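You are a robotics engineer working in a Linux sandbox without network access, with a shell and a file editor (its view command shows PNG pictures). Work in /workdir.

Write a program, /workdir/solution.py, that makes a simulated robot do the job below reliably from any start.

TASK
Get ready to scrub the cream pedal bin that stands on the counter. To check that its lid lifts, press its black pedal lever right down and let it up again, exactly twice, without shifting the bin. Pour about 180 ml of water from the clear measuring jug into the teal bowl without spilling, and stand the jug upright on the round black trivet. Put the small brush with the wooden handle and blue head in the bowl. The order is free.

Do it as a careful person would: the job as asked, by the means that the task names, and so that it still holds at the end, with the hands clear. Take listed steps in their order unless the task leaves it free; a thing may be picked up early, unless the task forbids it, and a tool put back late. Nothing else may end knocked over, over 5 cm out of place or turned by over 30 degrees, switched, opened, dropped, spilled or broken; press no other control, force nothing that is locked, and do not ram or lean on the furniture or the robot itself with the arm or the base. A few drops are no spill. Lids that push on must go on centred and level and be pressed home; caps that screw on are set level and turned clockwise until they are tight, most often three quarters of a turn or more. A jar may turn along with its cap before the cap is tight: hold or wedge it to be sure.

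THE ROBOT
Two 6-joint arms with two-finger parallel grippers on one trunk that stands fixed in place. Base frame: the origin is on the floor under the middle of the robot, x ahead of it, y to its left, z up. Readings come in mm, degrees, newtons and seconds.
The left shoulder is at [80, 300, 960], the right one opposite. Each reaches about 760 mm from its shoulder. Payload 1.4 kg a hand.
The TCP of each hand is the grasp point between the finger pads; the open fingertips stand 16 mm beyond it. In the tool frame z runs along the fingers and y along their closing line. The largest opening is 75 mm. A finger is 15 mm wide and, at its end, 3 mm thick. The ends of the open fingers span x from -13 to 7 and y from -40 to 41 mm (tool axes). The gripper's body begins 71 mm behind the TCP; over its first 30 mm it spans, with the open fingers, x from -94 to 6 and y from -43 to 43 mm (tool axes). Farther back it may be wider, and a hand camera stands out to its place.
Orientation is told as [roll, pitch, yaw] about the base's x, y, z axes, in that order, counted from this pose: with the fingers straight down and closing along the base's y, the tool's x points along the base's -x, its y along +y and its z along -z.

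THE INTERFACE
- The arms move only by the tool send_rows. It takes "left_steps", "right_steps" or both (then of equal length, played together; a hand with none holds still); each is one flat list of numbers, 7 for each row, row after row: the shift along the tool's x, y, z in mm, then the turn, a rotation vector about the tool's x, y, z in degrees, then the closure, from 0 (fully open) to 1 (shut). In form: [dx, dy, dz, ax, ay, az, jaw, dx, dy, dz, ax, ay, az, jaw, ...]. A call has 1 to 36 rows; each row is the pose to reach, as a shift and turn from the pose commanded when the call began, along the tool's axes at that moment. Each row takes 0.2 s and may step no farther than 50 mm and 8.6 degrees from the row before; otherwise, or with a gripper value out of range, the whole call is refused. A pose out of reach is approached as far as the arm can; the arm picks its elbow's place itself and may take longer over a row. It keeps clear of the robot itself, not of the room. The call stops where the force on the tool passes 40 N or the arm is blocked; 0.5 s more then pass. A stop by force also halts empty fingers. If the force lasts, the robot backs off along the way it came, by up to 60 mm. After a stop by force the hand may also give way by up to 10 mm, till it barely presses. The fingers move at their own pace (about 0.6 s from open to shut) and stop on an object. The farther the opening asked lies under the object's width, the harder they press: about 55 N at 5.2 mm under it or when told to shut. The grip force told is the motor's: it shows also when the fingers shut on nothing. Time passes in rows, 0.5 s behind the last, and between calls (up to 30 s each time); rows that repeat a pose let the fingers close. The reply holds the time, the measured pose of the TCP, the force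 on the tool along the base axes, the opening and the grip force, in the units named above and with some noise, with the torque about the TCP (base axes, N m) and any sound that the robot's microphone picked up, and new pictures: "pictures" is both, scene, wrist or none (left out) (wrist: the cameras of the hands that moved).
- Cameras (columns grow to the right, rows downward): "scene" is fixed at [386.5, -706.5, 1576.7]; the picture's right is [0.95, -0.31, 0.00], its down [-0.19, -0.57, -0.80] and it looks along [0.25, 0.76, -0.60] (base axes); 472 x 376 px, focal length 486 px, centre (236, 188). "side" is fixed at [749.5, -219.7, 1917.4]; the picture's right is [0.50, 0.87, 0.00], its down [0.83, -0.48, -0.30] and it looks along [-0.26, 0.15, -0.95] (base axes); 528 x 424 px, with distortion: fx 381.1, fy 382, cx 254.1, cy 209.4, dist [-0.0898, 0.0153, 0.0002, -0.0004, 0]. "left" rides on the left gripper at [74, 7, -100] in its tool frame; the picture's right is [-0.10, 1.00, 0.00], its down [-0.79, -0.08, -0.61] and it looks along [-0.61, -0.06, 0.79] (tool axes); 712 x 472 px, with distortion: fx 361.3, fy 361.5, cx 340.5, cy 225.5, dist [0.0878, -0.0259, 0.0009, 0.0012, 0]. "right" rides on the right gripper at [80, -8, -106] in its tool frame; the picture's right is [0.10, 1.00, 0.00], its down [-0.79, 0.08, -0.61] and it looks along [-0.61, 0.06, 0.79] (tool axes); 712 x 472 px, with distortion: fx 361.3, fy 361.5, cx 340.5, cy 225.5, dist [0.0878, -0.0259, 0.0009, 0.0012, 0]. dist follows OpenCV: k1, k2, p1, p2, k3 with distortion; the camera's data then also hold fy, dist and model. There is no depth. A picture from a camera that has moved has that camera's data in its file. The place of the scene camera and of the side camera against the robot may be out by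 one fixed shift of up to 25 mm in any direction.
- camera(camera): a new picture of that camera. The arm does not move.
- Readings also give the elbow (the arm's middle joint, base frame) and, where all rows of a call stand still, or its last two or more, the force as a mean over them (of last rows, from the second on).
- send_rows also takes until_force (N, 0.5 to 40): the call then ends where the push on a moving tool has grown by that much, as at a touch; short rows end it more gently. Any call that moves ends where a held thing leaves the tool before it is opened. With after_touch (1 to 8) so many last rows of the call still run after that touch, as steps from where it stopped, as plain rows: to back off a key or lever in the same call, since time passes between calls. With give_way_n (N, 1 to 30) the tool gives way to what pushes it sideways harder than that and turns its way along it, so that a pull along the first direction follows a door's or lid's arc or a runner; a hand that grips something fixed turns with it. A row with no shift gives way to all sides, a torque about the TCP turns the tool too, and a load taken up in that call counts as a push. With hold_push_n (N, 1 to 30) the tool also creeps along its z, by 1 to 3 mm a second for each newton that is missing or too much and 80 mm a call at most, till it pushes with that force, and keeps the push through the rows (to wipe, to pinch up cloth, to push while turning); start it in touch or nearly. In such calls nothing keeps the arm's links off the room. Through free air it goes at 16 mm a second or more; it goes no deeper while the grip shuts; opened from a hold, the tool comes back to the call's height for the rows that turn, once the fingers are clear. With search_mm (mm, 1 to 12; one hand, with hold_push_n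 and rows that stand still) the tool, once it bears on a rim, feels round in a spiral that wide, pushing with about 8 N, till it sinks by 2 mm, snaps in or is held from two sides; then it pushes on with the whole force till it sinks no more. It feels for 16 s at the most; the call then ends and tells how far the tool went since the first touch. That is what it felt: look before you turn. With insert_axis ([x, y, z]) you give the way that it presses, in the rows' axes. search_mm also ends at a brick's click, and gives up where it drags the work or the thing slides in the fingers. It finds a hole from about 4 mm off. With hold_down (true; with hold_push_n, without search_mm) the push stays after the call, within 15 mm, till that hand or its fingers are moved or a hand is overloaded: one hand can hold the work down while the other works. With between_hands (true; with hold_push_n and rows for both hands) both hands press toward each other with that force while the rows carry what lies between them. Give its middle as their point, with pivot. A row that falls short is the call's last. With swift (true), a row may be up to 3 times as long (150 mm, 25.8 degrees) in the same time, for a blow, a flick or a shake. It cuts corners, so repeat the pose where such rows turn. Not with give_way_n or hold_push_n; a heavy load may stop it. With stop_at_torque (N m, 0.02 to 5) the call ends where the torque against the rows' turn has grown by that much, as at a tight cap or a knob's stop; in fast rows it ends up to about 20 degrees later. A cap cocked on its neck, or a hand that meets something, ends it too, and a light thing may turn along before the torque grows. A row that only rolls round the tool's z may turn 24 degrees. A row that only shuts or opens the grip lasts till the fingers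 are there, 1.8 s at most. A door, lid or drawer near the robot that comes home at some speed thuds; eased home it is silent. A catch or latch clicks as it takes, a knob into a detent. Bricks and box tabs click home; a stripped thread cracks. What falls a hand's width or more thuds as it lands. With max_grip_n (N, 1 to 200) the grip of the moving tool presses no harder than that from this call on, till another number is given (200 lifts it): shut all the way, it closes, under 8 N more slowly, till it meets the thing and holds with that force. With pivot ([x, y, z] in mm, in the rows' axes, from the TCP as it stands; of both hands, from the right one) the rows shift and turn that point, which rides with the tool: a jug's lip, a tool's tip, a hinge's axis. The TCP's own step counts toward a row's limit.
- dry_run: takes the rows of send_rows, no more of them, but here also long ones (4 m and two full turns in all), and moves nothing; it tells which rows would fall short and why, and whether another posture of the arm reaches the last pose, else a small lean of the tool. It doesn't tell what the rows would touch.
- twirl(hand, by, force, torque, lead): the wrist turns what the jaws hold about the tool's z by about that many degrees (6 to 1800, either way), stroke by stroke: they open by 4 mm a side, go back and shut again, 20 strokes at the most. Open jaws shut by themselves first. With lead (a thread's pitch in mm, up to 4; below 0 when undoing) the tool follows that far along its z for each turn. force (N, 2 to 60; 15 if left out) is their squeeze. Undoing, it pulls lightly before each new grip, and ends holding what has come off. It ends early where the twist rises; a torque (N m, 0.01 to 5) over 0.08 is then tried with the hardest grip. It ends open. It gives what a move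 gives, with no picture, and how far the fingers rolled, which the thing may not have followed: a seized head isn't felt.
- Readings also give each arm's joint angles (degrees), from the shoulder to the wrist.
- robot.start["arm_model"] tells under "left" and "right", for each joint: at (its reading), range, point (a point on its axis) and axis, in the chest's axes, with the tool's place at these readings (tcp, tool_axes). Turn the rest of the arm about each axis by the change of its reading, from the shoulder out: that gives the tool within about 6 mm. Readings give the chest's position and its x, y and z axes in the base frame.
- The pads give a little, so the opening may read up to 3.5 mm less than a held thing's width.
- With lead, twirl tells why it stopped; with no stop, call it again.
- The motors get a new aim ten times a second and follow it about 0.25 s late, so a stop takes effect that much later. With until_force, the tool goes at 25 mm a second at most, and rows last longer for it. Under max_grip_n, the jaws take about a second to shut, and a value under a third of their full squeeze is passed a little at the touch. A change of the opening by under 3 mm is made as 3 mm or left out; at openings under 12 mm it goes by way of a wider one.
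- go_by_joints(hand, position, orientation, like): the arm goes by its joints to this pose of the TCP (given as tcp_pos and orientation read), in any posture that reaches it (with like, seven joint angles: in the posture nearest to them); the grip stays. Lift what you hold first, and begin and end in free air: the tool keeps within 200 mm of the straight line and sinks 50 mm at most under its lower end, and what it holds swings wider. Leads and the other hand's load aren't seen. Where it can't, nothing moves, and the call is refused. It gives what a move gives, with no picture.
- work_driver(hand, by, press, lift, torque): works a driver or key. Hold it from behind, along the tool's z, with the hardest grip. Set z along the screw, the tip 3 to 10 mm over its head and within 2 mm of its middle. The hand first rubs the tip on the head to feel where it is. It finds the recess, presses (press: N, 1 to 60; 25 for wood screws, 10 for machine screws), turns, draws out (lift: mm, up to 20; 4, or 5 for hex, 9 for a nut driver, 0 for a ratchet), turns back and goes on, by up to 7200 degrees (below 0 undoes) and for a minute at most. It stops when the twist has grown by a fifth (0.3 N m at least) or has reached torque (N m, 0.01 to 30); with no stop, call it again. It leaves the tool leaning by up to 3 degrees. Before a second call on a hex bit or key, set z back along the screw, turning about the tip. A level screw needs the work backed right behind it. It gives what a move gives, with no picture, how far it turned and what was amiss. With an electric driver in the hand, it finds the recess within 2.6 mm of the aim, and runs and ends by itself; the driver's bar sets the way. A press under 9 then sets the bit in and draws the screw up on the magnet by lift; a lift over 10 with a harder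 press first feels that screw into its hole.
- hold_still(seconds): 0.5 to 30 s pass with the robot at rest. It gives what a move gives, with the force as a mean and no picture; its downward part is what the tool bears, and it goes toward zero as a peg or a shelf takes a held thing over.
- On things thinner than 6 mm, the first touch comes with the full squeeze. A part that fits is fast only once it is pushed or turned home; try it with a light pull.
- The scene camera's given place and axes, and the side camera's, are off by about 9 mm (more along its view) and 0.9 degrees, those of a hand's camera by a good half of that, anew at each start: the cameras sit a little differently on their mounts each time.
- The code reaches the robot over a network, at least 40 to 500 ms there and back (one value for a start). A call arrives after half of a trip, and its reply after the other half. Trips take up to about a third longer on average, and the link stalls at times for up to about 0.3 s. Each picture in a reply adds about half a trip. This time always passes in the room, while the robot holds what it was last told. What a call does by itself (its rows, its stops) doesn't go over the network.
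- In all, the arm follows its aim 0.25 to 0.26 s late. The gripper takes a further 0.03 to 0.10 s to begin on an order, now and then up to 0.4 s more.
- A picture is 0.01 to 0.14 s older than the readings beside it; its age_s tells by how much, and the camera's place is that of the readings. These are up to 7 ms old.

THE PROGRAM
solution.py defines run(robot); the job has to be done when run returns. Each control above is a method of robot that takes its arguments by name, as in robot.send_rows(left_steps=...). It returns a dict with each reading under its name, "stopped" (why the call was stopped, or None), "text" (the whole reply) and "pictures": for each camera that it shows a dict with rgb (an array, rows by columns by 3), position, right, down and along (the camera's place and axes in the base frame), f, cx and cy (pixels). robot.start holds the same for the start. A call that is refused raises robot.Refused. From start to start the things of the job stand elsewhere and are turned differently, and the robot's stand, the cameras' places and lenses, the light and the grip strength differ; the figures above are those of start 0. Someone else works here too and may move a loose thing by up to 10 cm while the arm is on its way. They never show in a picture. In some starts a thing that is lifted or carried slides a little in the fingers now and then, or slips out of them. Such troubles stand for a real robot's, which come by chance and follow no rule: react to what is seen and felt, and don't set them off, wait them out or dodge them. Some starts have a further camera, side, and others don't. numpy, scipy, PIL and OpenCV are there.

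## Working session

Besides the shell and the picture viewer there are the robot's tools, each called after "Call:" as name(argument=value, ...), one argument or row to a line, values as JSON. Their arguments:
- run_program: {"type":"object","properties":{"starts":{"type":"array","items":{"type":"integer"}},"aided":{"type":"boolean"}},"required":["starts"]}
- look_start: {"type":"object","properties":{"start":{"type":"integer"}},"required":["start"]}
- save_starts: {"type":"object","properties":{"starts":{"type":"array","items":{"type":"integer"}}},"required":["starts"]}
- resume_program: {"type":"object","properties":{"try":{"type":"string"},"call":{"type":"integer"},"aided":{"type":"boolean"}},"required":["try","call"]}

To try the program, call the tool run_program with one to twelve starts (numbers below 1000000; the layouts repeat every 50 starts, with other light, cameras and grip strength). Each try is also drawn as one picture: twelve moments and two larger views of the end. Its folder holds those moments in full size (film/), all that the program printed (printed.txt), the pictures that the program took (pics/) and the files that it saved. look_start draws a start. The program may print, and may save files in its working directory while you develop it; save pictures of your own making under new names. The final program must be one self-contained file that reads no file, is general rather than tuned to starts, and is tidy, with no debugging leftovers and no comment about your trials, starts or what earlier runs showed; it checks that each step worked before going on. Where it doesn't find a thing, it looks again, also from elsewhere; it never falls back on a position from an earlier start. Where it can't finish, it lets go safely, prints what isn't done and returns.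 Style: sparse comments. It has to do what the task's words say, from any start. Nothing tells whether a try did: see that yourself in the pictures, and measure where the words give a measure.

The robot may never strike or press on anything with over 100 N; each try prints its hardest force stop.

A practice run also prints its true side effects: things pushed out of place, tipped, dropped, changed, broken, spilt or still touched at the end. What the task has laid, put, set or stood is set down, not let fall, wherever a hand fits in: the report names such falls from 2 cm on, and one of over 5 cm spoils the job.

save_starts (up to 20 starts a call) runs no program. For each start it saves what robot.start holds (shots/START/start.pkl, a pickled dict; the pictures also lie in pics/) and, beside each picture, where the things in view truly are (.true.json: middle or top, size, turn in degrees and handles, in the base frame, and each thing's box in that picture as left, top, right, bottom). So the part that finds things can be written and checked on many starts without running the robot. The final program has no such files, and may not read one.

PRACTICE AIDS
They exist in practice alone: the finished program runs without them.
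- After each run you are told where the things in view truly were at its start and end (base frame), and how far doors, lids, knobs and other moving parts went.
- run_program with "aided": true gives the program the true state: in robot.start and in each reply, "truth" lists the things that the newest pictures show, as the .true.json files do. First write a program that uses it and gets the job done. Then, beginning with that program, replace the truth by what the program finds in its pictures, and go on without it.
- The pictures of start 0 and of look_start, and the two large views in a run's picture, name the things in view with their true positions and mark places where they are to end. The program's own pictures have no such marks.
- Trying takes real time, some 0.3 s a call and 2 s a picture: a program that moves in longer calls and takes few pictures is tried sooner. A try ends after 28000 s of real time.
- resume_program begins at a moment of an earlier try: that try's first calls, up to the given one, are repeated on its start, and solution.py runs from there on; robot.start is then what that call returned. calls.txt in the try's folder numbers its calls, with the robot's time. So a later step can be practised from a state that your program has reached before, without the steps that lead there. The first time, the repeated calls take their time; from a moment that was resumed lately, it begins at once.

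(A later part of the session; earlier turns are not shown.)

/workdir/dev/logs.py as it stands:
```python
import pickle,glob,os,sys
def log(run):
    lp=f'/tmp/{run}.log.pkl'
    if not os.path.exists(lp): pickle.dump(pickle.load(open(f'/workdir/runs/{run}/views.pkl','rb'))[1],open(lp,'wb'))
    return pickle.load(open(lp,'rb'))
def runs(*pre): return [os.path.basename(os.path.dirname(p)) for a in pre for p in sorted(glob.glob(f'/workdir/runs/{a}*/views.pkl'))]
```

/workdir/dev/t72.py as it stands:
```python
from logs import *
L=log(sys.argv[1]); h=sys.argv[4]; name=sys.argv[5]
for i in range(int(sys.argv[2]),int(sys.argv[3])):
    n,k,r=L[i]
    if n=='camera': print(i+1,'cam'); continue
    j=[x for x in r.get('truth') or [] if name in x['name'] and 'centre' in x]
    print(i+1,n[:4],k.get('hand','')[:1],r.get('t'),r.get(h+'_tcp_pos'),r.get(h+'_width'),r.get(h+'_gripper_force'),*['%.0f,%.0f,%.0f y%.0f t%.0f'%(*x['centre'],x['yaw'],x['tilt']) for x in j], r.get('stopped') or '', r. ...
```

```bash
cd /workdir/dev; python t72.py 044_start355 20 53 left bowl; python t72.py 044_start367 20 60 left bowl
```

```text
21 cam
22 send r 33.9 [288.5, 299.5, 1100.8] 75.0 0.2 630,30,949 y-90 t0  
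23 cam
24 send r 37.9 [288.5, 299.5, 1100.8] 75.0 0.0 630,30,949 y-90 t0  
25 send l 69.8 [425.5, 306.3, 1095.3] 75.0 0.1 630,30,949 y-90 t0  
26 cam
27 send r 74.5 [425.6, 306.4, 1095.3] 75.0 0.0 630,30,949 y-90 t0  
28 cam
29 send l 79.9 [507.9, 251.2, 1020.4] 0.0 38.0 630,30,949 y-90 t0  
30 send l 81.1 [507.9, 251.1, 1020.3] 0.0 37.6 630,30,949 y-90 t0  
31 send l 82.2 [509.0, 251.0, 1019.1] 0.0 37.9 630,30,949 y-90 t0  
32 send l 83.4 [510.7, 250.0, 1020.8] 0.0 37.6 630,30,949 y-90 t0  
33 cam
34 send l 87.0 [561.9, 249.6, 985.5] 0.0 37.6 630,30,949 y-90 t0  
35 cam
36 send l 90.0 [566.9, 250.2, 977.9] 0.0 37.7 630,30,949 y-90 t0  
37 send l 91.1 [565.8, 250.7, 975.3] 0.0 37.7 630,30,949 y-90 t0  
38 send l 93.5 [565.6, 251.5, 966.0] 0.0 37.6 630,30,949 y-90 t0  
39 send l 100.9 [566.1, 251.2, 939.0] 0.0 37.6 630,30,949 y-90 t0  
40 send l 108.0 [566.4, 251.5, 972.9] 0.0 37.3 630,30,949 y-90 t0  
41 send l 109.2 [566.5, 251.8, 972.9] 0.0 37.4 630,30,949 y-90 t0  
42 send l 110.4 [566.7, 251.0, 973.5] 0.0 37.9 630,30,949 y-90 t0  
43 send l 111.6 [566.5, 251.1, 976.5] 0.0 37.8 630,30,949 y-90 t0  
44 send l 114.0 [563.5, 252.1, 966.4] 0.0 37.9 630,30,949 y-90 t0  
45 send l 121.3 [562.8, 251.8, 938.9] 0.0 37.7 630,30,949 y-90 t0  
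46 send l 128.5 [566.1, 251.3, 977.1] 0.0 37.6 630,30,949 y-90 t0  
47 send l 131.2 [512.7, 250.9, 1021.7] 0.0 38.2 630,30,949 y-90 t0  
48 send r 132.8 [512.6, 250.8, 1021.6] 0.0 38.1 601,71,949 y-89 t0  
49 cam
50 send l 137.0 [495.9, 135.8, 1097.4] 74.9 0.1 601,71,949 y-89 t0  
51 cam
52 send r 141.9 [495.9, 135.6, 1097.5] 74.9 0.0 601,71,949 y-89 t0  
53 cam
21 cam
22 send r 39.2 [288.5, 300.0, 1101.3] 74.9 0.1 630,30,949 y-90 t0  
23 cam
24 send r 43.6 [288.5, 300.0, 1101.3] 74.9 0.0 630,30,949 y-90 t0  
25 send l 75.5 [425.3, 306.8, 1095.2] 74.9 0.1 630,30,949 y-90 t0  
26 cam
27 send r 80.8 [425.5, 307.0, 1095.5] 74.9 0.1 630,30,949 y-90 t0  
28 cam
29 send l 86.1 [502.4, 250.5, 1026.1] 0.0 43.6 630,30,949 y-90 t0  
30 send l 87.5 [502.3, 250.5, 1026.0] 0.0 43.5 630,30,949 y-90 t0  
31 cam
32 send l 91.8 [554.2, 250.7, 988.5] 0.0 43.7 630,30,949 y-90 t0  
33 send l 93.2 [558.3, 250.3, 992.7] 0.0 43.7 630,30,949 y-90 t0  
34 send l 94.5 [558.1, 250.8, 992.4] 0.0 43.6 630,30,949 y-90 t0  
35 send l 96.0 [558.1, 250.8, 992.4] 0.0 43.7 630,30,949 y-90 t0  
36 send l 97.4 [557.1, 251.0, 991.4] 0.0 43.2 630,30,949 y-90 t0  
37 cam
38 send l 100.8 [564.1, 251.0, 978.6] 0.0 43.9 630,30,949 y-90 t0  
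39 send l 102.1 [568.4, 249.9, 982.4] 0.0 43.5 630,30,949 y-90 t0  
40 send l 103.5 [568.6, 250.1, 982.1] 0.0 43.9 630,30,949 y-90 t0  
41 send l 104.9 [568.3, 250.2, 981.3] 0.0 43.9 630,30,949 y-90 t0  
42 send l 106.3 [565.3, 250.1, 976.3] 0.0 43.5 630,30,949 y-90 t0  
43 send l 107.7 [565.1, 250.4, 976.2] 0.0 44.0 630,30,949 y-90 t0  
44 send l 109.0 [565.3, 250.2, 976.6] 0.0 44.2 630,30,949 y-90 t0  
45 send l 110.4 [565.3, 250.2, 977.9] 0.0 43.9 630,30,949 y-90 t0  
46 send l 112.9 [565.0, 250.0, 971.1] 0.0 44.0 630,30,949 y-90 t0  
47 send l 120.5 [563.1, 249.0, 944.0] 0.0 43.2 630,30,949 y-90 t0  
48 send l 127.8 [565.3, 250.6, 978.6] 0.0 43.4 630,30,949 y-90 t0  
49 send l 129.2 [566.6, 250.5, 980.1] 0.0 43.2 630,30,949 y-90 t0  
50 send l 131.7 [564.9, 250.7, 971.2] 0.0 43.3 630,30,949 y-90 t0  
51 send l 139.3 [564.2, 250.5, 943.7] 0.0 43.5 630,30,949 y-90 t0  
52 send l 146.7 [564.8, 250.1, 979.7] 0.0 43.8 630,30,949 y-90 t0  
53 send l 149.9 [504.6, 250.7, 1027.1] 0.0 43.7 630,30,949 y-90 t0  
54 send r 151.9 [504.6, 250.5, 1027.0] 0.0 43.7 572,41,949 y-88 t0  
55 cam
56 send l 157.1 [499.0, 132.9, 1101.0] 74.9 0.1 539,47,949 y-88 t0  
57 cam
58 send r 161.8 [499.1, 132.8, 1101.2] 74.9 0.0 539,47,949 y-88 t0  
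59 cam
60 send l 165.1 [555.7, 50.5, 1041.8] 74.9 0.0 539,47,949 y-88 t0  
```

```bash
cd /workdir/dev; python t72.py 044_start355 46 53 right bowl; python t72.py 044_start367 52 60 right bowl; ls ../runs/044_start367 ../runs/044_start367/film
```

```text
47 send l 131.2 [464.7, 94.6, 1087.3] 75.0 0.0 630,30,949 y-90 t0  
48 send r 132.8 [550.7, -3.2, 1049.6] 75.0 0.0 601,71,949 y-89 t0  
49 cam
50 send l 137.0 [550.7, -3.3, 1049.6] 75.0 0.0 601,71,949 y-89 t0  
51 cam
52 send r 141.9 [379.2, -42.1, 1151.8] 75.0 0.1 601,71,949 y-89 t0  
53 cam
53 send l 149.9 [464.4, 105.8, 1094.2] 74.9 0.0 630,30,949 y-90 t0  
54 send r 151.9 [553.6, 4.0, 1054.1] 74.9 0.0 572,41,949 y-88 t0  
55 cam
56 send l 157.1 [553.5, 4.0, 1054.6] 74.9 0.0 539,47,949 y-88 t0  
57 cam
58 send r 161.8 [516.3, -88.1, 1112.6] 74.9 0.1 539,47,949 y-88 t0  
59 cam
60 send l 165.1 [516.3, -88.2, 1112.9] 74.9 0.1 539,47,949 y-88 t0  
../runs/044_start367:
calls.txt
film
film.png
notes.txt
pics
printed.txt
solution.py
views.pkl

../runs/044_start367/film:
00_0s.png
01_25s.png
02_44s.png
03_92s.png
04_120s.png
05_147s.png
06_188s.png
07_221s.png
08_273s.png
09_341s.png
10_400s.png
11_493s.png
```

```bash
cd /workdir/dev; cat parts/0_head.py parts/5_job.py
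```

```text
"""Try the bin's pedal twice, pour 180 ml into the bowl, stand the jug on the trivet
and lay the brush in the bowl.

Lengths are in mm and angles in degrees; poses are 4x4 matrices in the base frame.
"""
from contextlib import suppress
from functools import cached_property, lru_cache

import cv2
import numpy as np
from numpy.linalg import inv, norm
from scipy.spatial.distance import cdist
from scipy.spatial.transform import Rotation

COUNTER = 915.0
POUR_ML = 180.0
X, Y, Z = np.eye(3)


class Trouble(Exception):
    """A step has not worked."""


class NoVantage(Trouble):
    """No free hand can get to a view of a thing."""


# ---------------------------------------------------------------- geometry

def sin(degrees):
    return np.sin(np.radians(degrees))


def cos(degrees):
    return np.cos(np.radians(degrees))


def heading(v):
    return np.degrees(np.arctan2(v[..., 1], v[..., 0]))


def wrap(degrees):
    return (degrees + 180) % 360 - 180


def unit(v):
    return v / (norm(v, axis=-1, keepdims=True) + 1e-9)


def vec(*parts):
    return np.stack(np.broadcast_arrays(*parts), -1).astype(float)


def grid(*axes):
    return vec(*np.meshgrid(*axes, indexing="ij")).reshape(-1, len(axes))


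def pose(shift=(0, 0, 0), turn=(0, 0, 0)):
    """Poses from shifts and rotation vectors."""
    shift, turn = np.broadcast_arrays(np.asarray(shift, float), np.radians(turn))
    T = np.zeros(shift.shape[:-1] + (4, 4))
    T[..., :3, :3] = Rotation.from_rotvec(turn.reshape(-1, 3).copy()).as_matrix().reshape(shift.shape + (3,))
    T[..., :3, 3] = shift
    T[..., 3, 3] = 1
    return T


def turn_of(T):
    return Rotation.from_matrix(T[..., :3, :3]).as_rotvec(degrees=True)


def tilt_of(T):
    return np.degrees(np.arccos(np.clip(T[..., 2, 2], -1, 1)))


def turned(axis, degrees):
    return pose(turn=np.multiply.outer(degrees, axis))


def standing(x, y, yaw=0.0, z=COUNTER):
    return pose(vec(x, y, z), vec(0, 0, yaw))


def carry(T, points):
    """Points given in the frames T, in the frame that T is given in."""
    points = np.asarray(points, float)
    if points.ndim == 1:
        return T[..., :3, :3] @ points + T[..., :3, 3]
    return points @ np.swapaxes(T[..., :3, :3], -1, -2) + T[..., None, :3, 3]


def tool(place, yaw, lean, roll=0.0):
    """A hand whose fingers lean from straight down toward the heading yaw."""
    return pose(place, vec(0, 0, yaw)) @ turned(Y, 180.0 - lean) @ turned(Z, roll)


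def within(A, B, mm, degrees):
    change = inv(A) @ B
    return (norm(change[..., :3, 3], axis=-1) < mm) & (norm(turn_of(change), axis=-1) < degrees)


def between(A, B, mm, degrees):
    """Even steps from A, which is left out, to B."""
    shift, turn = B[:3, 3] - A[:3, 3], turn_of(inv(A) @ B)
    count = int(max(1, np.ceil(norm(shift) / mm), np.ceil(norm(turn) / degrees)))
    share = np.arange(1, count + 1)[:, None] / count
    return pose(share * shift) @ A @ pose(turn=share * turn)


def through(poses, mm, degrees):
    return np.concatenate([between(A, B, mm, degrees) for A, B in zip(poses, poses[1:])])


def robust_fit(residuals, x, sigma, scales):
    """Least squares that shuts out ever smaller outliers, with a prior around zero."""
    for scale in scales:
        r = residuals(x)
        J = np.array([residuals(x + 1e-3 * step) - r for step in np.eye(len(x))]).T / 1e-3
        JW = J.T / (1 + (r / scale) ** 2) ** 2 / scale
        x = x - np.linalg.solve(JW @ J + np.diag(sigma ** -2.0), JW @ r + x / sigma ** 2)
    return x


def climb(score, x, spread, rounds=14, count=120):
    """The best parameters near x and their score; score takes many sets at once."""
    random = np.random.default_rng(0)
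    best = mean = np.array(x, float)
    cover = np.diag(np.square(spread, dtype=float))
    for _ in range(rounds):
        guesses = np.vstack([best, mean, random.multivariate_normal(mean, cover, count)])
        scores = score(guesses)
        elite = guesses[np.argsort(-scores)[:count // 8]]
        cover = 0.3 * cover + 0.7 * (elite - mean).T @ (elite - mean) / len(elite)
        best, mean = elite[0], elite.mean(0)
    return best, scores.max()


def peaks(score, guesses, count, apart):
    """The best of the guesses, no two of them nearer than apart in all parameters."""
    scores = np.concatenate([score(part) for part in np.array_split(guesses, len(guesses) // 500 + 1)])
    found = []
    while len(found) < count and np.isfinite(scores).any():
        found.append(guesses[scores.argmax()])
        scores[(abs(guesses - found[-1]) < apart).all(1)] = -np.inf
    return found


# -------------------------------------------------------------- kinematics

BASES = {"left": vec(60, 300, 960), "right": vec(60, -300, 960)}
SHOULDER, UPPER_ARM, FOREARM, WRIST = 20.0, 264.0, 252.2, 74.0
TCP = vec(43.8, 0, 166.4)
CHAIN = ((0 * Z, Z), (SHOULDER * X, Y), (UPPER_ARM * Z, Y), (FOREARM * Z, Y), (WRIST * Z, -X), (0 * Z, Z))
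LOWEST = vec(-100, -70, 18, -70, -83, -109)
HIGHEST = vec(100, 114, 158, 97, 83, 109)
STIFFNESS = vec(80, 80, 80, 10, 10, 10) * 1000 * np.pi / 180  # N mm per degree
FRICTION = vec(0.15, 0.45, 0.35, 0.25, 0.1, 0.2)  # degrees by which a joint trails its command


def links(base, q):
    """The frames of the six joints and of the tool."""
    T, frames = pose(base), []
    for (shift, axis), angle in zip(CHAIN, np.moveaxis(q, -1, 0)):
        T = T @ pose(shift, np.multiply.outer(angle, axis))
        frames.append(T)
    return frames + [T @ pose(TCP)]


def forward(base, q):
    return links(base, q)[-1]


def inverse(base, T):
    """Joint angles for tool poses; beyond reach the elbow's angle is zero."""
    x, z = T[..., :3, 0], T[..., :3, 2]
    wrist = carry(T, -TCP) - base
    swing = heading(wrist)
    out, across = vec(cos(swing), sin(swing), 0), vec(-sin(swing), cos(swing), 0)
    pitch = heading(vec(z[..., 2], (z * out).sum(-1))) % 360
    side = np.degrees(np.arcsin(np.clip((z * across).sum(-1), -1, 1)))
    hinge = cos(pitch)[..., None] * out - sin(pitch)[..., None] * Z
    roll = heading(vec((hinge * x).sum(-1), (np.cross(hinge, x) * z).sum(-1)))
    span = vec(wrist[..., 2] - WRIST * cos(pitch), (wrist * out).sum(-1) - WRIST * sin(pitch) - SHOULDER)
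    bend = ((span ** 2).sum(-1) - UPPER_ARM ** 2 - FOREARM ** 2) / (2 * UPPER_ARM * FOREARM)
    elbow = np.degrees(np.arccos(np.clip(bend, -1, 1)))
    shoulder = heading(span) - heading(vec(UPPER_ARM + FOREARM * cos(elbow), FOREARM * sin(elbow)))
    return vec(swing, shoulder, elbow, pitch - shoulder - elbow, side, roll)


def joint_room(q):
    return np.minimum(q - LOWEST, HIGHEST - q).min(-1)


def give(base, q, load):
    """How far the soft joints yield; load tells a force and where it acts from the tool's pose."""
    *joints, T = links(base, q)
    force, at = load(T)
    levers = [np.cross(J[..., :3, :3] @ axis, at - J[..., :3, 3]) for J, (_, axis) in zip(joints, CHAIN)]
    return vec(*((lever * force).sum(-1) for lever in levers)) / STIFFNESS


def droop(q):
    """What the hand's own weight adds to the joints' angles, unseen by the motors."""
    return vec(0, 1.7, -1.4, 0.9, 0.3, 0) * give(0 * Z, q, lambda T: (-Z, carry(T, (-44, 0, -110))))


def read_pose(reply, hand):
    turn = Rotation.from_euler("xyz", reply[hand + "_orientation"], degrees=True).as_rotvec(degrees=True)
    return pose(reply[hand + "_tcp_pos"], turn) @ turned(Y, 180.0)


# ----------------------------------------------------------------- the job

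PEDAL_TRAVEL = 26.0


class Job(Scene):
    def __init__(self, robot):
        super().__init__(robot)
        self.presses, self.poured = 0, 0.0

    def ease(self, arm, poses, skip=(), opening=None, floor=COUNTER):
        """How comfortably the hand passes through each row of poses; below zero it cannot."""
        q = arm.solve(poses)
        return np.minimum(2 * joint_room(q), self.room(arm.balls(q, opening), skip, floor)).min(-1)

    def holder(self, thing):
        return next((arm for arm in self.arms if arm.held is thing), None)

    def approach(self, arm, thing, stations):
        """Go through poses given in a thing's frame, checking at each that it is still there."""
        self.make_way(arm, arm.solve(thing.T @ stations))
        self.travel(arm, arm.solve(thing.T @ stations[0]))
        for station in stations:
            arm.move(thing.T @ station, mm=12)
            arm.settle()
            arm.way_out.insert(0, arm.goal)
            view = self.look(arm)
            seen = self.confirm(thing, view)
            thing.views = thing.views[-1:] + [view] if thing.shift(seen, thing.T) < 6 else [view]
            thing.T = thing.refine(thing.views, seen)[0]
            note("approach", thing.name, thing.T)

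    def take(self, arm, thing, stations, opening):
        """Grip a thing at the last of the stations."""
        arm.opening, grasp = OPEN, stations[-1]
        self.approach(arm, thing, stations[:-1])
        arm.grip(opening)
        arm.move(pose(6 * Z) @ thing.T @ grasp, mm=6)
        arm.settle()
        arm.move(thing.T @ grasp, mm=1.5)
        arm.grip(0)
        note("gripped", thing.name, arm.width, inv(thing.T) @ arm.T)
        if not thing.widths[0] < arm.width < thing.widths[1]:
            arm.grip(opening)
            raise Trouble(f"the fingers missed the {thing.name}")
        arm.hold = arm.first_hold = slide(inv(arm.T) @ thing.T @ grasp) @ inv(grasp) @ thing.seat(grasp)
        arm.held, arm.rest, thing.handled = thing, (arm.goal @ arm.hold)[2, 3], True
        arm.way_out, arm.release = [], (opening, inv(grasp) @ stations[-2::-1])

    def check_hold(self, arm):
        """See how the held thing lies in the fingers; tell whether it has slid."""
        hold = arm.held.in_hand(arm.adopt(arm.picture()), arm.T, arm.first_hold, arm.hold)
        if hold is not None:
            note("SLID")
            arm.hold = hold
        return hold is not None

    def bring(self, arm, T):
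        """Carry the held thing to the pose T."""
        arm.settle(4, 2)
        self.travel(arm, arm.solve(T @ inv(arm.hold)))
        if self.check_hold(arm):
            arm.move(T @ inv(arm.hold), mm=8)
        arm.settle()

    def put(self, arm, T):
        """Lower the held thing to the pose T and let go of it."""
        hand, (opening, way_out) = T @ inv(arm.hold), arm.release
        arm.rest, way_out = T[2, 3], pose((hand - arm.goal)[:3, 3]) @ arm.goal @ way_out
        self.make_way(arm, arm.solve(np.array([hand, *way_out])))
        arm.move(pose(15 * Z) @ hand, mm=5, degrees=2)
        arm.settle()
        arm.move(pose(-2 * Z) @ hand, mm=1.2)
        note("put", arm.held.name, T, arm.T @ arm.hold)
        arm.held.T, arm.held, arm.way_out = T, None, list(way_out)
        arm.grip(arm.width + 8)
        arm.grip(opening)
        arm.back_out()

    def try_pedal(self):
        self.find(self.bin)
        touch = tool(Bin.PEDAL, 0, 55) @ pose(-FINGERTIP)
        stations = pose([(-55, 0, 55), (-3, 0, 18)]) @ touch
        arm = max(self.arms, key=lambda arm: joint_room(arm.solve(self.bin.T @ touch)))
        arm.opening = 0
        self.approach(arm, self.bin, stations)
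        while self.presses < 2:
            self.press(arm, self.bin.T @ touch)
        arm.back_out()

    def press(self, arm, touch):
        """Bear the pedal right down, harder if need be, then ease it up."""
        now = np.zeros(2)

        def bear(*stages):
            """Go through stages of (depth, newtons, rows) in one call; tell the depth reached."""
            nonlocal now
            rows = []
            for *stage, count in stages:
                rows, now = rows + list(np.linspace(now, stage, count + 1)[1:]), stage
            depths, newtons = np.transpose(rows)
            arm.play(arm.solve(pose(vec(0, 0, -depths)) @ touch), newtons)
            note("bear", now, carry(arm.T, FINGERTIP) - carry(touch, FINGERTIP), pedal(arm))
            return (carry(touch, FINGERTIP) - carry(arm.T, FINGERTIP))[2]

        arm.move(pose(8 * Z) @ touch, mm=6)
        arm.settle()
        top = depth = bear((0, 0, 3), (1, 4, 4))
        if abs(top) > 9:
            raise Trouble("the pedal is not where it was seen")
        bottom = top + PEDAL_TRAVEL
        self.presses += 1
        for newtons in (21, 25, 29):
            depth = bear((depth + 3, 13, 5), (bottom + 6, newtons, 15), (bottom + 6, newtons, 4), (bottom, 4, 8))
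            if depth > bottom - 1:
                break
        bear((bottom - 2, 0, 3), (top, 0, 24), (top - 12, 0, 4))
        if depth < bottom - 6:
            self.presses -= 1
            raise Trouble("the pedal did not go down")

    def pouring(self, spot, tilts):
        """The poses of the jug as it tips toward a spot, which is a pose taken from the bowl's place."""
        back = np.interp(tilts, (0, 45, 60, 90), (95, 25, 14, 10))
        height = np.interp(tilts, (0, 30, 45, 60, 70, 80, 95), (185, 155, 129, 106, 94, 87, 85))
        lip = pose(vec(-back, 0, height), vec(0, tilts, 0))
        return pose(self.bowl.place) @ spot[..., None, :, :] @ lip @ pose(-Jug.LIP)

    def pouring_spot(self, arm, hold):
        """The best spot to pour toward and its ease; it lies short of the middle of a far bowl."""
        yaw, short = grid(np.arange(-180, 180, 10), (0, 12, 22, 30)).T
        spots = pose(short[:, None] * unit((arm.base - self.bowl.place) * vec(1, 1, 0)), vec(0, 0, yaw))
        poses = self.pouring(spots, np.arange(0, 91, 15))
        jug_room = self.room(carry_balls(poses, Jug.skin), [self.jug, self.bowl, self.trivet, self.brush], 0)
        ease = np.minimum(self.ease(arm, poses @ inv(hold), [self.jug, self.bowl], 10, 0), jug_room.min(-1))
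        best = (np.minimum(ease, 10 + 0.2 * ease) - 0.4 * short).argmax()
        return spots[best], ease[best]

    def jug_grasp(self):
        """The arm and the stations for a grasp across the handle; a flatter hand reaches farther."""
        options = []
        for lean, side in grid((68, 78), (1, -1)):
            heights = vec(121, 86, 81) + 1.2 * (lean - 68)
            stations = tool(vec(-96, -side * vec(119, 64, 9), heights), 90 * side, lean)
            for arm in self.arms:
                ease = self.ease(arm, self.jug.T @ stations, [self.jug], 40) + 10
                if self.bowl.T is not None:
                    ease = min(ease, self.pouring_spot(arm, inv(stations[-1]))[1])
                if ease >= 0:
                    options.append((min(ease, 14 + 0.05 * ease) - 0.4 * lean, arm, stations))
                    note("take_jug", arm.hand, lean, side, ease)
        if not options:
            raise Trouble("no arm can both take the jug and pour with it")
        return max(options, key=lambda option: option[0])[1:]

    def take_jug(self):
        jug = self.jug
        self.find(jug)
        if jug.ml is None:
            jug.ml = jug.water({*self.known, *jug.views})
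        if jug.ml is None:
            raise Trouble("the water in the jug is not to be seen")
        arm, stations = self.jug_grasp()
        self.take(arm, jug, stations, 40)
        toward_robot = unit((arm.base - jug.place) * vec(1, 1, 0))
        arm.move(*pose([*grid(0, 0, np.linspace(1, 10, 9)), 40 * Z + 15 * toward_robot]) @ arm.goal, mm=5)
        self.check_hold(arm)
        return arm

    def pour(self):
        """Tip the jug to the tilt at which it keeps just the rest, while the free hand watches the bowl."""
        jug, bowl = self.jug, self.bowl
        if self.poured > POUR_ML - 10:
            return
        self.find(bowl)
        arm = self.holder(jug) or self.take_jug()
        spot, ease = self.pouring_spot(arm, arm.hold)
        note("pour", spot, ease)
        if ease < 0:
            raise Trouble("the bowl is out of reach")

        def hands(start, end, step):
            return self.pouring(spot, np.linspace(start, end, int(abs(end - start) / step) + 2)) @ inv(arm.hold)

        def tilt_keeping(ml):
            return np.interp(ml, KEPT[::-1], TILTS[::-1])

        def watch_bowl():
            sweep, T = arm.solve(hands(0, 90, 17)), bowl.T
            with suppress(NoVantage):
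                T = self.confirm(bowl, self.look_at(bowl, T, keep_off=arm.balls(sweep).reshape(-1, 4)))
            self.make_way(arm, sweep)
            return T

        bowl.T = watch_bowl()
        self.bring(arm, self.pouring(spot, [0])[0])
        watch_bowl()
        ready = tilt_keeping(jug.ml) - 10
        arm.way_out = list(hands(ready, 0, 4))
        arm.move(*hands(0, ready, 3), mm=12)
        if self.check_hold(arm):
            arm.move(*hands(ready, ready, 1), mm=4)
        arm.settle(3, 1)
        watch_bowl()
        tilt, lag = ready, 0.0
        for short in (25, 0, 0, 0):
            missing = POUR_ML - self.poured
            if missing > short + 6:
                start, tilt = tilt, tilt_keeping(jug.ml - missing + short) + lag
                arm.way_out = list(hands(tilt, 0, 2))
                arm.move(*hands(start, tilt, 0.4))
                arm.wait(3.5)
                lag = tilt - tilt_of(arm.T @ arm.hold)
                portion = max(0, jug.ml - np.interp(tilt - lag, TILTS, KEPT))
                self.poured, jug.ml = self.poured + portion, jug.ml - portion
                note("tilt", "jug", arm.T @ arm.hold, arm.goal @ arm.hold, self.poured, jug.ml)
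        arm.wait(3.5)
        arm.back_out()
        if self.poured < POUR_ML - 10:
            raise Trouble(f"only {self.poured:.0f} ml came out")

    def check_water(self):
        """Read the bowl's level, and pour again if it is clearly short."""
        for _ in range(3):
            self.find(self.bowl)
            level = self.bowl.water(self.bowl.views)
            if level is None:
                raise Trouble("no water shows in the bowl")
            if level > POUR_ML - 20:
                break
            self.poured = level
            self.pour()
            self.stand_jug()
        if abs(level - POUR_ML) > 30:
            raise Trouble(f"the bowl holds about {level:.0f} ml")
        print(f"The bowl holds about {level:.0f} ml.")

    def stand_jug(self):
        jug, trivet = self.jug, self.trivet
        arm = self.holder(jug) or self.take_jug()
        if trivet.T is None:
            self.find(trivet)

        # The trivet may overhang the counter's edge, so the weight goes just beyond its middle.
        x, y, yaw = grid(9, (-7, 0, 7), np.arange(-180, 180, 10)).T
        goals = standing(x, y, yaw, Trivet.TOP)
        poses = pose([trivet.place * vec(1, 1, 0) + lift * Z for lift in (0, 35)]) @ goals[:, None]
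        hands = np.concatenate([poses @ inv(arm.hold), poses[:, :1] @ inv(arm.hold) @ arm.release[1]], 1)
        merit = np.minimum(self.ease(arm, hands, [trivet, self.brush], floor=0), 30) - 0.4 * abs(y)
        merit -= 0.03 * abs(wrap(yaw - heading((arm.T @ arm.hold)[:, 0])))
        if self.brush.T is not None:
            fist = balls(carry(self.brush.T, grid((-200, -135), 0, (50, 100, 150))), 50)
            merit += 0.5 * np.minimum(gaps(carry_balls(poses[:, 0], Jug.skin), fist).min(1), 40)
        goal = goals[merit.argmax()]
        note("stand", goal, merit.max())
        self.bring(arm, poses[merit.argmax(), 1])
        expected = trivet.place
        self.find(trivet)
        if norm(trivet.place - expected) > 18:
            raise Trouble("the trivet is no longer where it was")
        self.check_hold(arm)
        self.put(arm, pose(trivet.place * vec(1, 1, 0)) @ goal)
        jug.floor = Trivet.TOP
        self.find(jug)
        note("left in jug", jug.water(jug.views), jug.ml)
        if norm((jug.place - trivet.place)[:2]) > 32 or tilt_of(jug.T) > 4:
            raise Trouble("the jug does not stand upright on the trivet's middle")

    def brush_ease(self, arm, poses, skip=(), opening=45):
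        """Like ease, but the fingers may touch the counter, and the camera may dip in front of it."""
        body = carry_balls(poses, HAND_BALLS)
        from_counter = np.maximum(body[..., 2] - COUNTER, self.edge - body[..., 0]) - body[..., 3]
        body_room = np.minimum(from_counter.min(-1), self.room(body, [self.brush], 0)).min(-1)
        return np.minimum(self.ease(arm, poses, [self.brush, *skip], opening, 0), body_room)

    def laying(self, yaw):
        """The brush level over the bowl, then with its tip low on the far side and its handle on the rim."""
        over_bowl = standing(*self.bowl.place[:2], np.asarray(yaw)[..., None])
        return over_bowl @ pose(vec((50, 47, 47), 0, (96, 39, 24)), vec(0, (0, 19.3, 19.3), 0)) @ pose(-Brush.TIP)

    def laying_yaw(self, arm, hold):
        """The best heading for the brush in the bowl, and its ease."""
        yaws = np.arange(-180, 180, 10)
        ease = self.brush_ease(arm, self.laying(yaws) @ inv(hold), [self.bowl])
        return yaws[ease.argmax()], ease.max()

    def brush_grasp(self):
        """The arm, the stations and the opening for a grasp; in a tight spot the hand opens less and leans aside."""
        roll = heading(self.brush.T[2, [2, 1]])
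        for opening, asides, least in ((45, [0], 0), (30, (0, -12, 12), -4)):
            options = []
            for along, yaw, lean in grid((-162, -150, -135, -115, -90, -65), (0, 180), np.arange(0, 61, 5)):
                grasp = tool((along, 0, -2), yaw, lean) @ pose(-FINGERTIP)
                way = pose(grid(0, 0, (35, 15, 0))) @ grasp @ pose(grid(0, 0, (-45, -15, 0)))
                for arm in self.arms:
                    _, laying_ease = self.laying_yaw(arm, inv(grasp))
                    for aside in asides:
                        stations = Brush.rolled(aside - roll) @ way
                        ease = min(self.brush_ease(arm, self.brush.T @ stations, opening=opening), laying_ease)
                        merit = min(ease, 22) - 0.15 * lean - 0.006 * (along + 128) ** 2 - 0.5 * abs(aside)
                        if ease >= least:
                            options.append((merit, arm, stations, opening))
            if options:
                return max(options, key=lambda option: option[0])[1:]
        raise Trouble("the brush is out of reach")

    def take_brush(self):
        arm, stations, opening = self.brush_grasp()
        note("take_brush", arm.hand, opening, self.brush_ease(arm, self.brush.T @ stations, opening=opening), carry(stations[-1], FINGERTIP)[0], 180 - tilt_of(stations[-1]), stations[-1][2, 1])
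        self.take(arm, self.brush, stations, opening)

        # The head may lie under the bowl's rim, so it swings out as it rises.
        x, y, swing = grid((-30, -15, 0, 15, 30), (-30, -15, 0, 15, 30), (-14, -7, 0, 7, 14)).T[..., None]
        share, pivot = vec(0.3, 0.7, 1, 1), arm.goal[:3, 3]
        lifts = pose(vec(x * share, y * share, (10, 25, 50, 95)), vec(0, 0, swing * share))
        hands = pose(pivot) @ lifts @ pose(-pivot) @ arm.goal
        from_bowl = self.bowl.gaps(carry_balls(hands @ arm.hold, Brush.skin)).min((1, 2))
        merit = np.minimum(np.minimum(self.brush_ease(arm, hands, [self.bowl]), from_bowl), 14)
        arm.move(*hands[(merit - 0.03 * norm(np.c_[x, y, swing], axis=1)).argmax()], mm=6, degrees=2)
        note("lift", merit.max())
        self.check_hold(arm)
        return arm

    def brush_in_bowl(self):
        self.find(self.brush)
        low_end = min(carry(self.brush.T, Brush.marks), key=lambda mark: mark[2])
        note("in bowl", "brush", self.brush.T, low_end - self.bowl.place)
        return tilt_of(self.brush.T) > 8 and norm(low_end - self.bowl.place - 20 * Z) < 65

    def lay_brush(self):
        brush, bowl = self.brush, self.bowl
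        self.find(bowl)
        if not self.holder(brush) and self.brush_in_bowl():
            return
        arm = self.holder(brush) or self.take_brush()
        yaw, ease = self.laying_yaw(arm, arm.hold)
        note("lay", yaw, ease)
        if ease < -4:
            raise Trouble("the bowl is out of reach")
        self.bring(arm, self.laying(yaw)[0])
        bowl.T = self.confirm(bowl, self.look(arm))
        self.put(arm, self.laying(yaw)[-1])
        if not self.brush_in_bowl():
            raise Trouble("the brush has not stayed in the bowl")

    def recover(self):
        """After a trouble: forget what has slipped away, and get the hands into free air."""
        for arm in self.arms:
            with suppress(Trouble):
                arm.stay(3)
            if arm.held and arm.width < arm.held.widths[0]:
                thing, (opening, way_out) = arm.held, arm.release
                T = arm.T @ arm.hold
                thing.T, thing.floor, thing.lost = standing(*T[:2, 3], heading(T[:, 0])), COUNTER, True
                arm.held, arm.opening, arm.aim, arm.way_out = None, opening, arm.q, list(arm.T @ way_out)
            with suppress(Trouble):
                arm.back_out()

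    def finish(self):
        for arm in self.arms:
            if arm.held:
                self.bring(arm, pose(30 * Z) @ arm.held.T)
                self.put(arm, arm.held.T)
        for arm in self.arms:
            self.park(arm)

    def attempt(self, step, name):
        for _ in range(6):
            try:
                note("STEP", name)
                step()
                return True
            except (Trouble, self.robot.Refused) as trouble:
                reason = trouble
                note("TROUBLE", trouble)
                self.recover()
        print(f"Not done: {name} ({reason})")
        return False


def run(robot):
    job = Job(robot)
    if job.attempt(job.survey, "any of the job"):
        job.attempt(job.try_pedal, "pressing the pedal twice")
        job.attempt(job.pour, "pouring 180 ml into the bowl")
        job.attempt(job.stand_jug, "standing the jug on the trivet")
        job.attempt(job.check_water, "getting the bowl's level to 180 ml")
        job.attempt(job.lay_brush, "putting the brush in the bowl")
    job.attempt(job.finish, "clearing the hands")
```

```bash
cd /workdir; python dev/final.py; wc solution.py; cat dev/final.py; cat dev/parts/1_view.py
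```

```text
once: []
unused details {'eye'}
unused tints {'eye', 'detailed'}
unused seat {'grasp'}
unused in_sight {'points', 'eye'}
unused tints {'detailed'}
unused tints {'eye', 'detailed'}
unused body {'eye'}
unused tints {'eye'}
unused details {'eye'}
unused tints {'detailed'}
1655 lines; long: [] []
 1655  9586 76008 solution.py
import glob,re,ast,collections
parts=[re.sub(r'(?m)^ *note\(.*\n','',open(f).read()).strip('\n') for f in sorted(glob.glob('/workdir/dev/parts/*.py'))]
s='\n\n\n'.join(parts)+'\n'; t=ast.parse(s); open('/workdir/solution.py','w').write(s)
words=collections.Counter(re.findall(r'[A-Za-z_]\w*',re.sub(r'""".*?"""|#.*?\n','',s,flags=re.S)))
names={n.name for n in ast.walk(t) if isinstance(n,(ast.FunctionDef,ast.ClassDef))}|{n.id for n in ast.walk(t) if isinstance(n,ast.Name) and isinstance(n.ctx,ast.Store)}|{n.attr for n in ast.walk(t) if isinstance(n,ast.Attribute) and isinstance(n.ctx,ast.Store)}
print('once:',[n for n in names if words[n]<2])
for f in ast.walk(t):
    if isinstance(f,ast.FunctionDef):
        st={n.id for n in ast.walk(f) if isinstance(n,ast.Name) and isinstance(n.ctx,ast.Store)}|{a.arg for a in f.args.args}; ld={n.id for n in ast.walk(f) if isinstance(n,ast.Name) and isinstance(n.ctx,ast.Load)}
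        if st-ld-{'_','self'}: print('unused',f.name,st-ld-{'_','self'})
print(len(s.splitlines()),'lines; long:',[(i+1,len(l)) for i,l in enumerate(s.splitlines()) if len(l)>120], re.findall(r'note\(|truth|open\(|pickle',s))

# ---------------------------------------------------------------- pictures

# The open right hand as its own camera sees it, in the tool frame; the left is its mirror image.
HAND_OUTLINE = (
    [(-24.3, -58.3, -68.1), (3.8, -61.8, -68.1), (5.9, -60.4, -62.5), (5.7, -60.4, -51), (7, -58.6, -47.4),
     (6.6, -44.2, -12), (6.3, -39.6, 15.7), (4.7, -37.4, 16.6), (-5.5, -37.4, 16.7), (-19.1, -37.5, 1.9),
     (-41.1, -37.8, -33.4)],
    [(7.4, -24.5, -63.2), (7.6, -5.7, -63.3), (5.8, -3.2, -63.2), (3.2, -2, -63.2), (1.3, -2.3, -69.4)],
    [(0.6, -1.5, -69.7), (0.5, 18.8, -69.7)],
    [(-51.1, 37.6, -45.7), (-19.1, 37.5, 1.3), (-5.5, 37.4, 16.7), (4.7, 37.5, 16.6), (6.2, 39.5, 15.7),
     (6.7, 44.1, -12), (7.8, 60.2, -54), (8.1, 60, -62), (-36, 59.9, -62.1)])
FINGER = np.array([(6, 0, 17), (-6, 0, 17), (7, 2, 16), (8, 23, -50), (8, 24, -70), (8, 0, -70), (-19, 0, 2),
                   (-67, 0, -70), (-67, 23, -70)], float)
PALM = grid((-90, 8), (-44, 44), (-125, -63))
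ONE = 4096  # stands for 1.0 in a layer


def sample(image, pixels):
    flat = np.clip(pixels, -9, 9999).reshape(-1, pixels.shape[-2], 2).astype(np.float32)
    return cv2.remap(image, flat, None, cv2.INTER_LINEAR).reshape(pixels.shape[:-1] + image.shape[2:])


def line(corners, step=4.0):
    """Points along a line through the corners, each with a second point that gives its direction."""
    corners = np.asarray(corners, float)
    run = np.r_[0, np.cumsum(norm(np.diff(corners, axis=0), axis=1))]
    count = max(1, round(run[-1] / step))
    at = (np.arange(count) + 0.5) * run[-1] / count + vec(0, 0.1)[:, None]
    return vec(*(np.interp(at, run, part) for part in corners.T))


def lines(*parts):
    return np.concatenate(parts, -2)


def placed(T, outline):
    return np.stack([carry(T, points) for points in outline])


def layer(count):
    """Keep only the latest few images that a method makes, and as short integers, to save memory."""
    return lambda make: lru_cache(count)(lambda *key: np.round(ONE * make(*key)).astype(np.int16))


class View:
    """A picture with its camera's pose T."""

    def __init__(self, picture):
        self.rgb = np.ascontiguousarray(picture["rgb"], np.uint8)
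        self.focal = vec(picture["f"], picture.get("fy", picture["f"]))
        self.centre = vec(picture["cx"], picture["cy"])
        self.dist = np.array(picture.get("dist", np.zeros(5)), float)
        axes = Rotation.from_matrix(vec(picture["right"], picture["down"], picture["along"]))
        self.T = pose(picture["position"], axes.as_rotvec(degrees=True))
        self.free = np.ones(self.rgb.shape[:2], np.uint8)

    @property
    def eye(self):
        return self.T[:3, 3]

    def project(self, points, T=None):
        p = carry(inv(self.T if T is None else T), points)
        depth = np.maximum(p[..., 2], 1.0)
        x, y = p[..., 0] / depth, p[..., 1] / depth
        k1, k2, p1, p2, k3 = self.dist
        r = np.minimum(x * x + y * y, 2.0)
        gain = 1 + r * (k1 + r * (k2 + r * k3)) + np.clip(2 * (p1 * y + p2 * x), -0.1, 0.1)
        return vec(x * gain + p2 * r, y * gain + p1 * r) * self.focal + self.centre

    def rays(self, pixels):
        flat = ((pixels - self.centre) / self.focal).reshape(-1, 1, 2)
        flat = cv2.undistortPointsIter(flat, np.eye(3), self.dist, None, None, (3, 20, 1e-7))[:, 0]
        return vec(flat[:, 0], flat[:, 1], 1)

    def hide(self, points, T=None):
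        """Leave out what lies behind the hull of these points."""
        hull = cv2.convexHull(np.clip(self.project(points, T), -4000, 4000).round().astype(np.int32))
        cv2.fillConvexPoly(self.free, hull, 0)
        cv2.polylines(self.free, [hull], True, 0, 7)

    @cached_property
    def features(self):
        grey = cv2.cvtColor(self.rgb, cv2.COLOR_RGB2GRAY)
        grey = (255 * (grey / max(grey.max(), 1)) ** 0.7).astype(np.uint8)
        sift = cv2.SIFT_create(2000, contrastThreshold=0.012)
        keys, marks = sift.detectAndCompute(grey, self.free)
        if len(keys) < 2:
            return np.ones((2, 3)), np.zeros((2, 128))
        return self.rays(np.array([key.pt for key in keys])), np.float16(np.sqrt(marks / marks.sum(1, keepdims=True)))

    @layer(10)
    def edges(self):
        """Edge directions as doubled angles, so that speckle cancels; faint edges count like strong ones."""
        image = cv2.GaussianBlur(np.sqrt(self.rgb + np.float32(10)), (0, 0), 0.7)
        across, down = cv2.Scharr(image, -1, 1, 0), cv2.Scharr(image, -1, 0, 1)
        power = (across ** 2 + down ** 2).sum(2)
        scale = power + cv2.GaussianBlur(power, (0, 0), 3) + 3 * np.percentile(power, 20) + 0.1
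        return np.dstack([(down ** 2 - across ** 2).sum(2) / scale, -2 * (across * down).sum(2) / scale])

    @layer(10)
    def redness(self, faint):
        """How far each pixel stands out in red from those around it."""
        light = np.log(cv2.GaussianBlur(self.rgb + np.float32(10), (0, 0), 0.5))
        red = light[..., 0] - light[..., 1]
        red -= cv2.GaussianBlur(red, (0, 0), 5)
        return red / np.sqrt(red ** 2 + cv2.GaussianBlur(red ** 2, (0, 0), 4) + faint ** 2)

    @layer(10)
    def tints(self):
        light = np.log(cv2.GaussianBlur(self.rgb, (0, 0), 1.2) + np.float32(6))
        tints = light[..., ::2] - light[..., 1:2]
        return np.dstack([tints - np.median(tints, (0, 1)), light[..., 1] - np.percentile(light[..., 1], 90)])

    @layer(24)
    def softened(self, blur, source, *options):
        return cv2.GaussianBlur(np.float32(source(self, *options).T * self.free.T).T, (0, 0), blur) / ONE

    # Each test tells for each point how well it fits, up to 1, and whether it is in the picture.

    def resembles(self, points, tint):
        """A tint is the logarithm of red over green, blue over green and brightness."""
        pixels = self.project(points)
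        off, shown = (sample(self.tints(), pixels) / ONE - tint) / vec(0.22, 0.2, 0.8), sample(self.free, pixels)
        return np.exp(-0.5 * (off ** 2).sum(-1)) * shown, shown

    def printed(self, points, legible, blur):
        """Print close to the camera has to be bold to count."""
        pixels, close = self.project(points), norm(points.reshape(-1, 3).mean(0) - self.eye) < 160
        red = sample(self.softened(blur, View.redness, 0.1 if close else 0.02), pixels) / ONE
        return legible * red, legible * sample(self.free, pixels)

    def follows(self, outline, blur):
        pixels, ahead = self.project(outline)
        (x, y), edge = np.moveaxis(unit(ahead - pixels), -1, 0), sample(self.softened(blur, View.edges), pixels) / ONE
        return edge[..., 0] * (x * x - y * y) + edge[..., 1] * 2 * x * y, sample(self.free, pixels)


def matches(a, b, most=120):
    """The rays of two views toward the same spots."""
    (rays_a, marks_a), (rays_b, marks_b) = a.features, b.features
    likeness = np.float32(marks_a) @ np.float32(marks_b).T
    index, partner = np.arange(len(likeness)), likeness.argmax(1)
    first, mutual = likeness[index, partner], likeness.max(0)[partner]
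    likeness[index, partner] = 0
    good = (first == mutual) & (1 - first < 0.65 * (1 - likeness.max(1)))
    pairs = np.stack([rays_a[good], rays_b[partner[good]]], 1)
    if len(pairs) < 20:
        return pairs[:0]
    _, fits = cv2.findEssentialMat(pairs[:, 0, :2].copy(), pairs[:, 1, :2].copy(), np.eye(3), cv2.RANSAC, 0.999, 0.003)
    if fits is None or fits.sum() < 15:
        return pairs[:0]
    return np.random.default_rng(0).permutation(pairs[fits[:, 0] > 0])[:most]


class Ties:
    """Spots seen in pairs of views."""

    def __init__(self, views, pairs):
        found = [matches(views[a], views[b]) for a, b in pairs]
        self.rays = np.concatenate(found)
        self.views = np.repeat(pairs, [len(rays) for rays in found], axis=0)
        self.on_counter = np.zeros(len(self.rays), bool)

    def sights(self, cameras):
        T = cameras[self.views.T]
        return (*unit(np.einsum("knij,nkj->kni", T[..., :3, :3], self.rays)), *T[..., :3, 3])

    def errors(self, cameras):
        """In about pixels: how far the rays pass each other, and how far they meet off the counter."""
        a, b, eye_a, eye_b = self.sights(cameras)
        normal_a, normal_b = np.cross(eye_b - eye_a, a), np.cross(eye_b - eye_a, b)
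        passing = (normal_a * b).sum(1) / np.sqrt((normal_a ** 2 + normal_b ** 2).sum(1) + 1)
        spot = eye_a + a * ((COUNTER - eye_a[:, 2]) / np.minimum(a[:, 2], -0.01))[:, None]
        height = (np.cross(unit(spot - eye_b), b) * unit(normal_b)).sum(1)
        return 500 * np.r_[passing, 0.7 * height[self.on_counter]]

    def find_counter(self, cameras, doubt=24):
        """Mark the spots that lie in one nearly level plane at about the counter's height; gives their x."""
        a, b, eye_a, eye_b = self.sights(cameras)
        normal = np.cross(b, np.cross(a, b))
        depth = ((eye_b - eye_a) * normal).sum(1) / ((a * normal).sum(1) + 1e-9)
        x, y, z = (eye_a + a * depth[:, None]).T
        slack = 0.7 + abs(depth * a[:, 2]) / (500 * norm(normal, axis=1) + 1)

        def lying_in(plane):
            height, along, across = plane.T[..., None]
            above = z - height - along * (x - np.median(x)) - across * (y - np.median(y))
            return (abs(above) < slack) & (a[:, 2] < -0.12)

        planes = grid(*(np.arange(-n, n + 1) for n in (doubt, doubt // 2, doubt // 4))) / vec(1, 400, 400) + COUNTER * X
        self.on_counter = lying_in(peaks(lambda plane: lying_in(plane).mean(1), planes, 1, 1)[0])
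        return x[self.on_counter]


def fit_mount(hand, views, mount):
    """The camera's true pose on the hand, from the outline of the open fingers."""
    side = 1 if hand == "right" else -1
    outline = (lines(*map(line, HAND_OUTLINE)) * vec(1, side, 1))[::side]
    mean = np.log(np.mean([view.rgb for view in views], (0, 3)) + 15).astype(np.float32)

    def contrast(x, image, reach):
        here, ahead = (views[0].project(points, mount @ pose(x[:, :3], x[:, 3:])) for points in outline)
        out = reach * unit(ahead - here)[..., ::-1] * vec(1, -1)
        outer, inner = sample(image, here + out), sample(image, here - out)
        steps = np.where(np.minimum(outer, inner) < 2.7, 0.4, np.tanh(1.5 * (outer - inner)))
        return steps.mean(1) - 0.003 * (x[:, 3:] ** 2).sum(1)

    rough = cv2.GaussianBlur(mean, (0, 0), 4)
    guesses = grid(np.arange(-15, 16, 3), np.arange(-15, 16, 3), np.arange(-32, 33, 4), 0, 0, 0)
    x = peaks(lambda x: contrast(x, rough, 7), guesses, 1, 1)[0]
    for reach in (4, 1):
        image = cv2.GaussianBlur(mean, (0, 0), 0.7 * reach)
        x, score = climb(lambda x: contrast(x, image, reach), x, (*reach * vec(0.4, 0.4, 0.6), 0.3, 0.3, 0.3), 20)
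    return mount @ pose(x[:3], x[3:]) if score > 0.15 else mount
```

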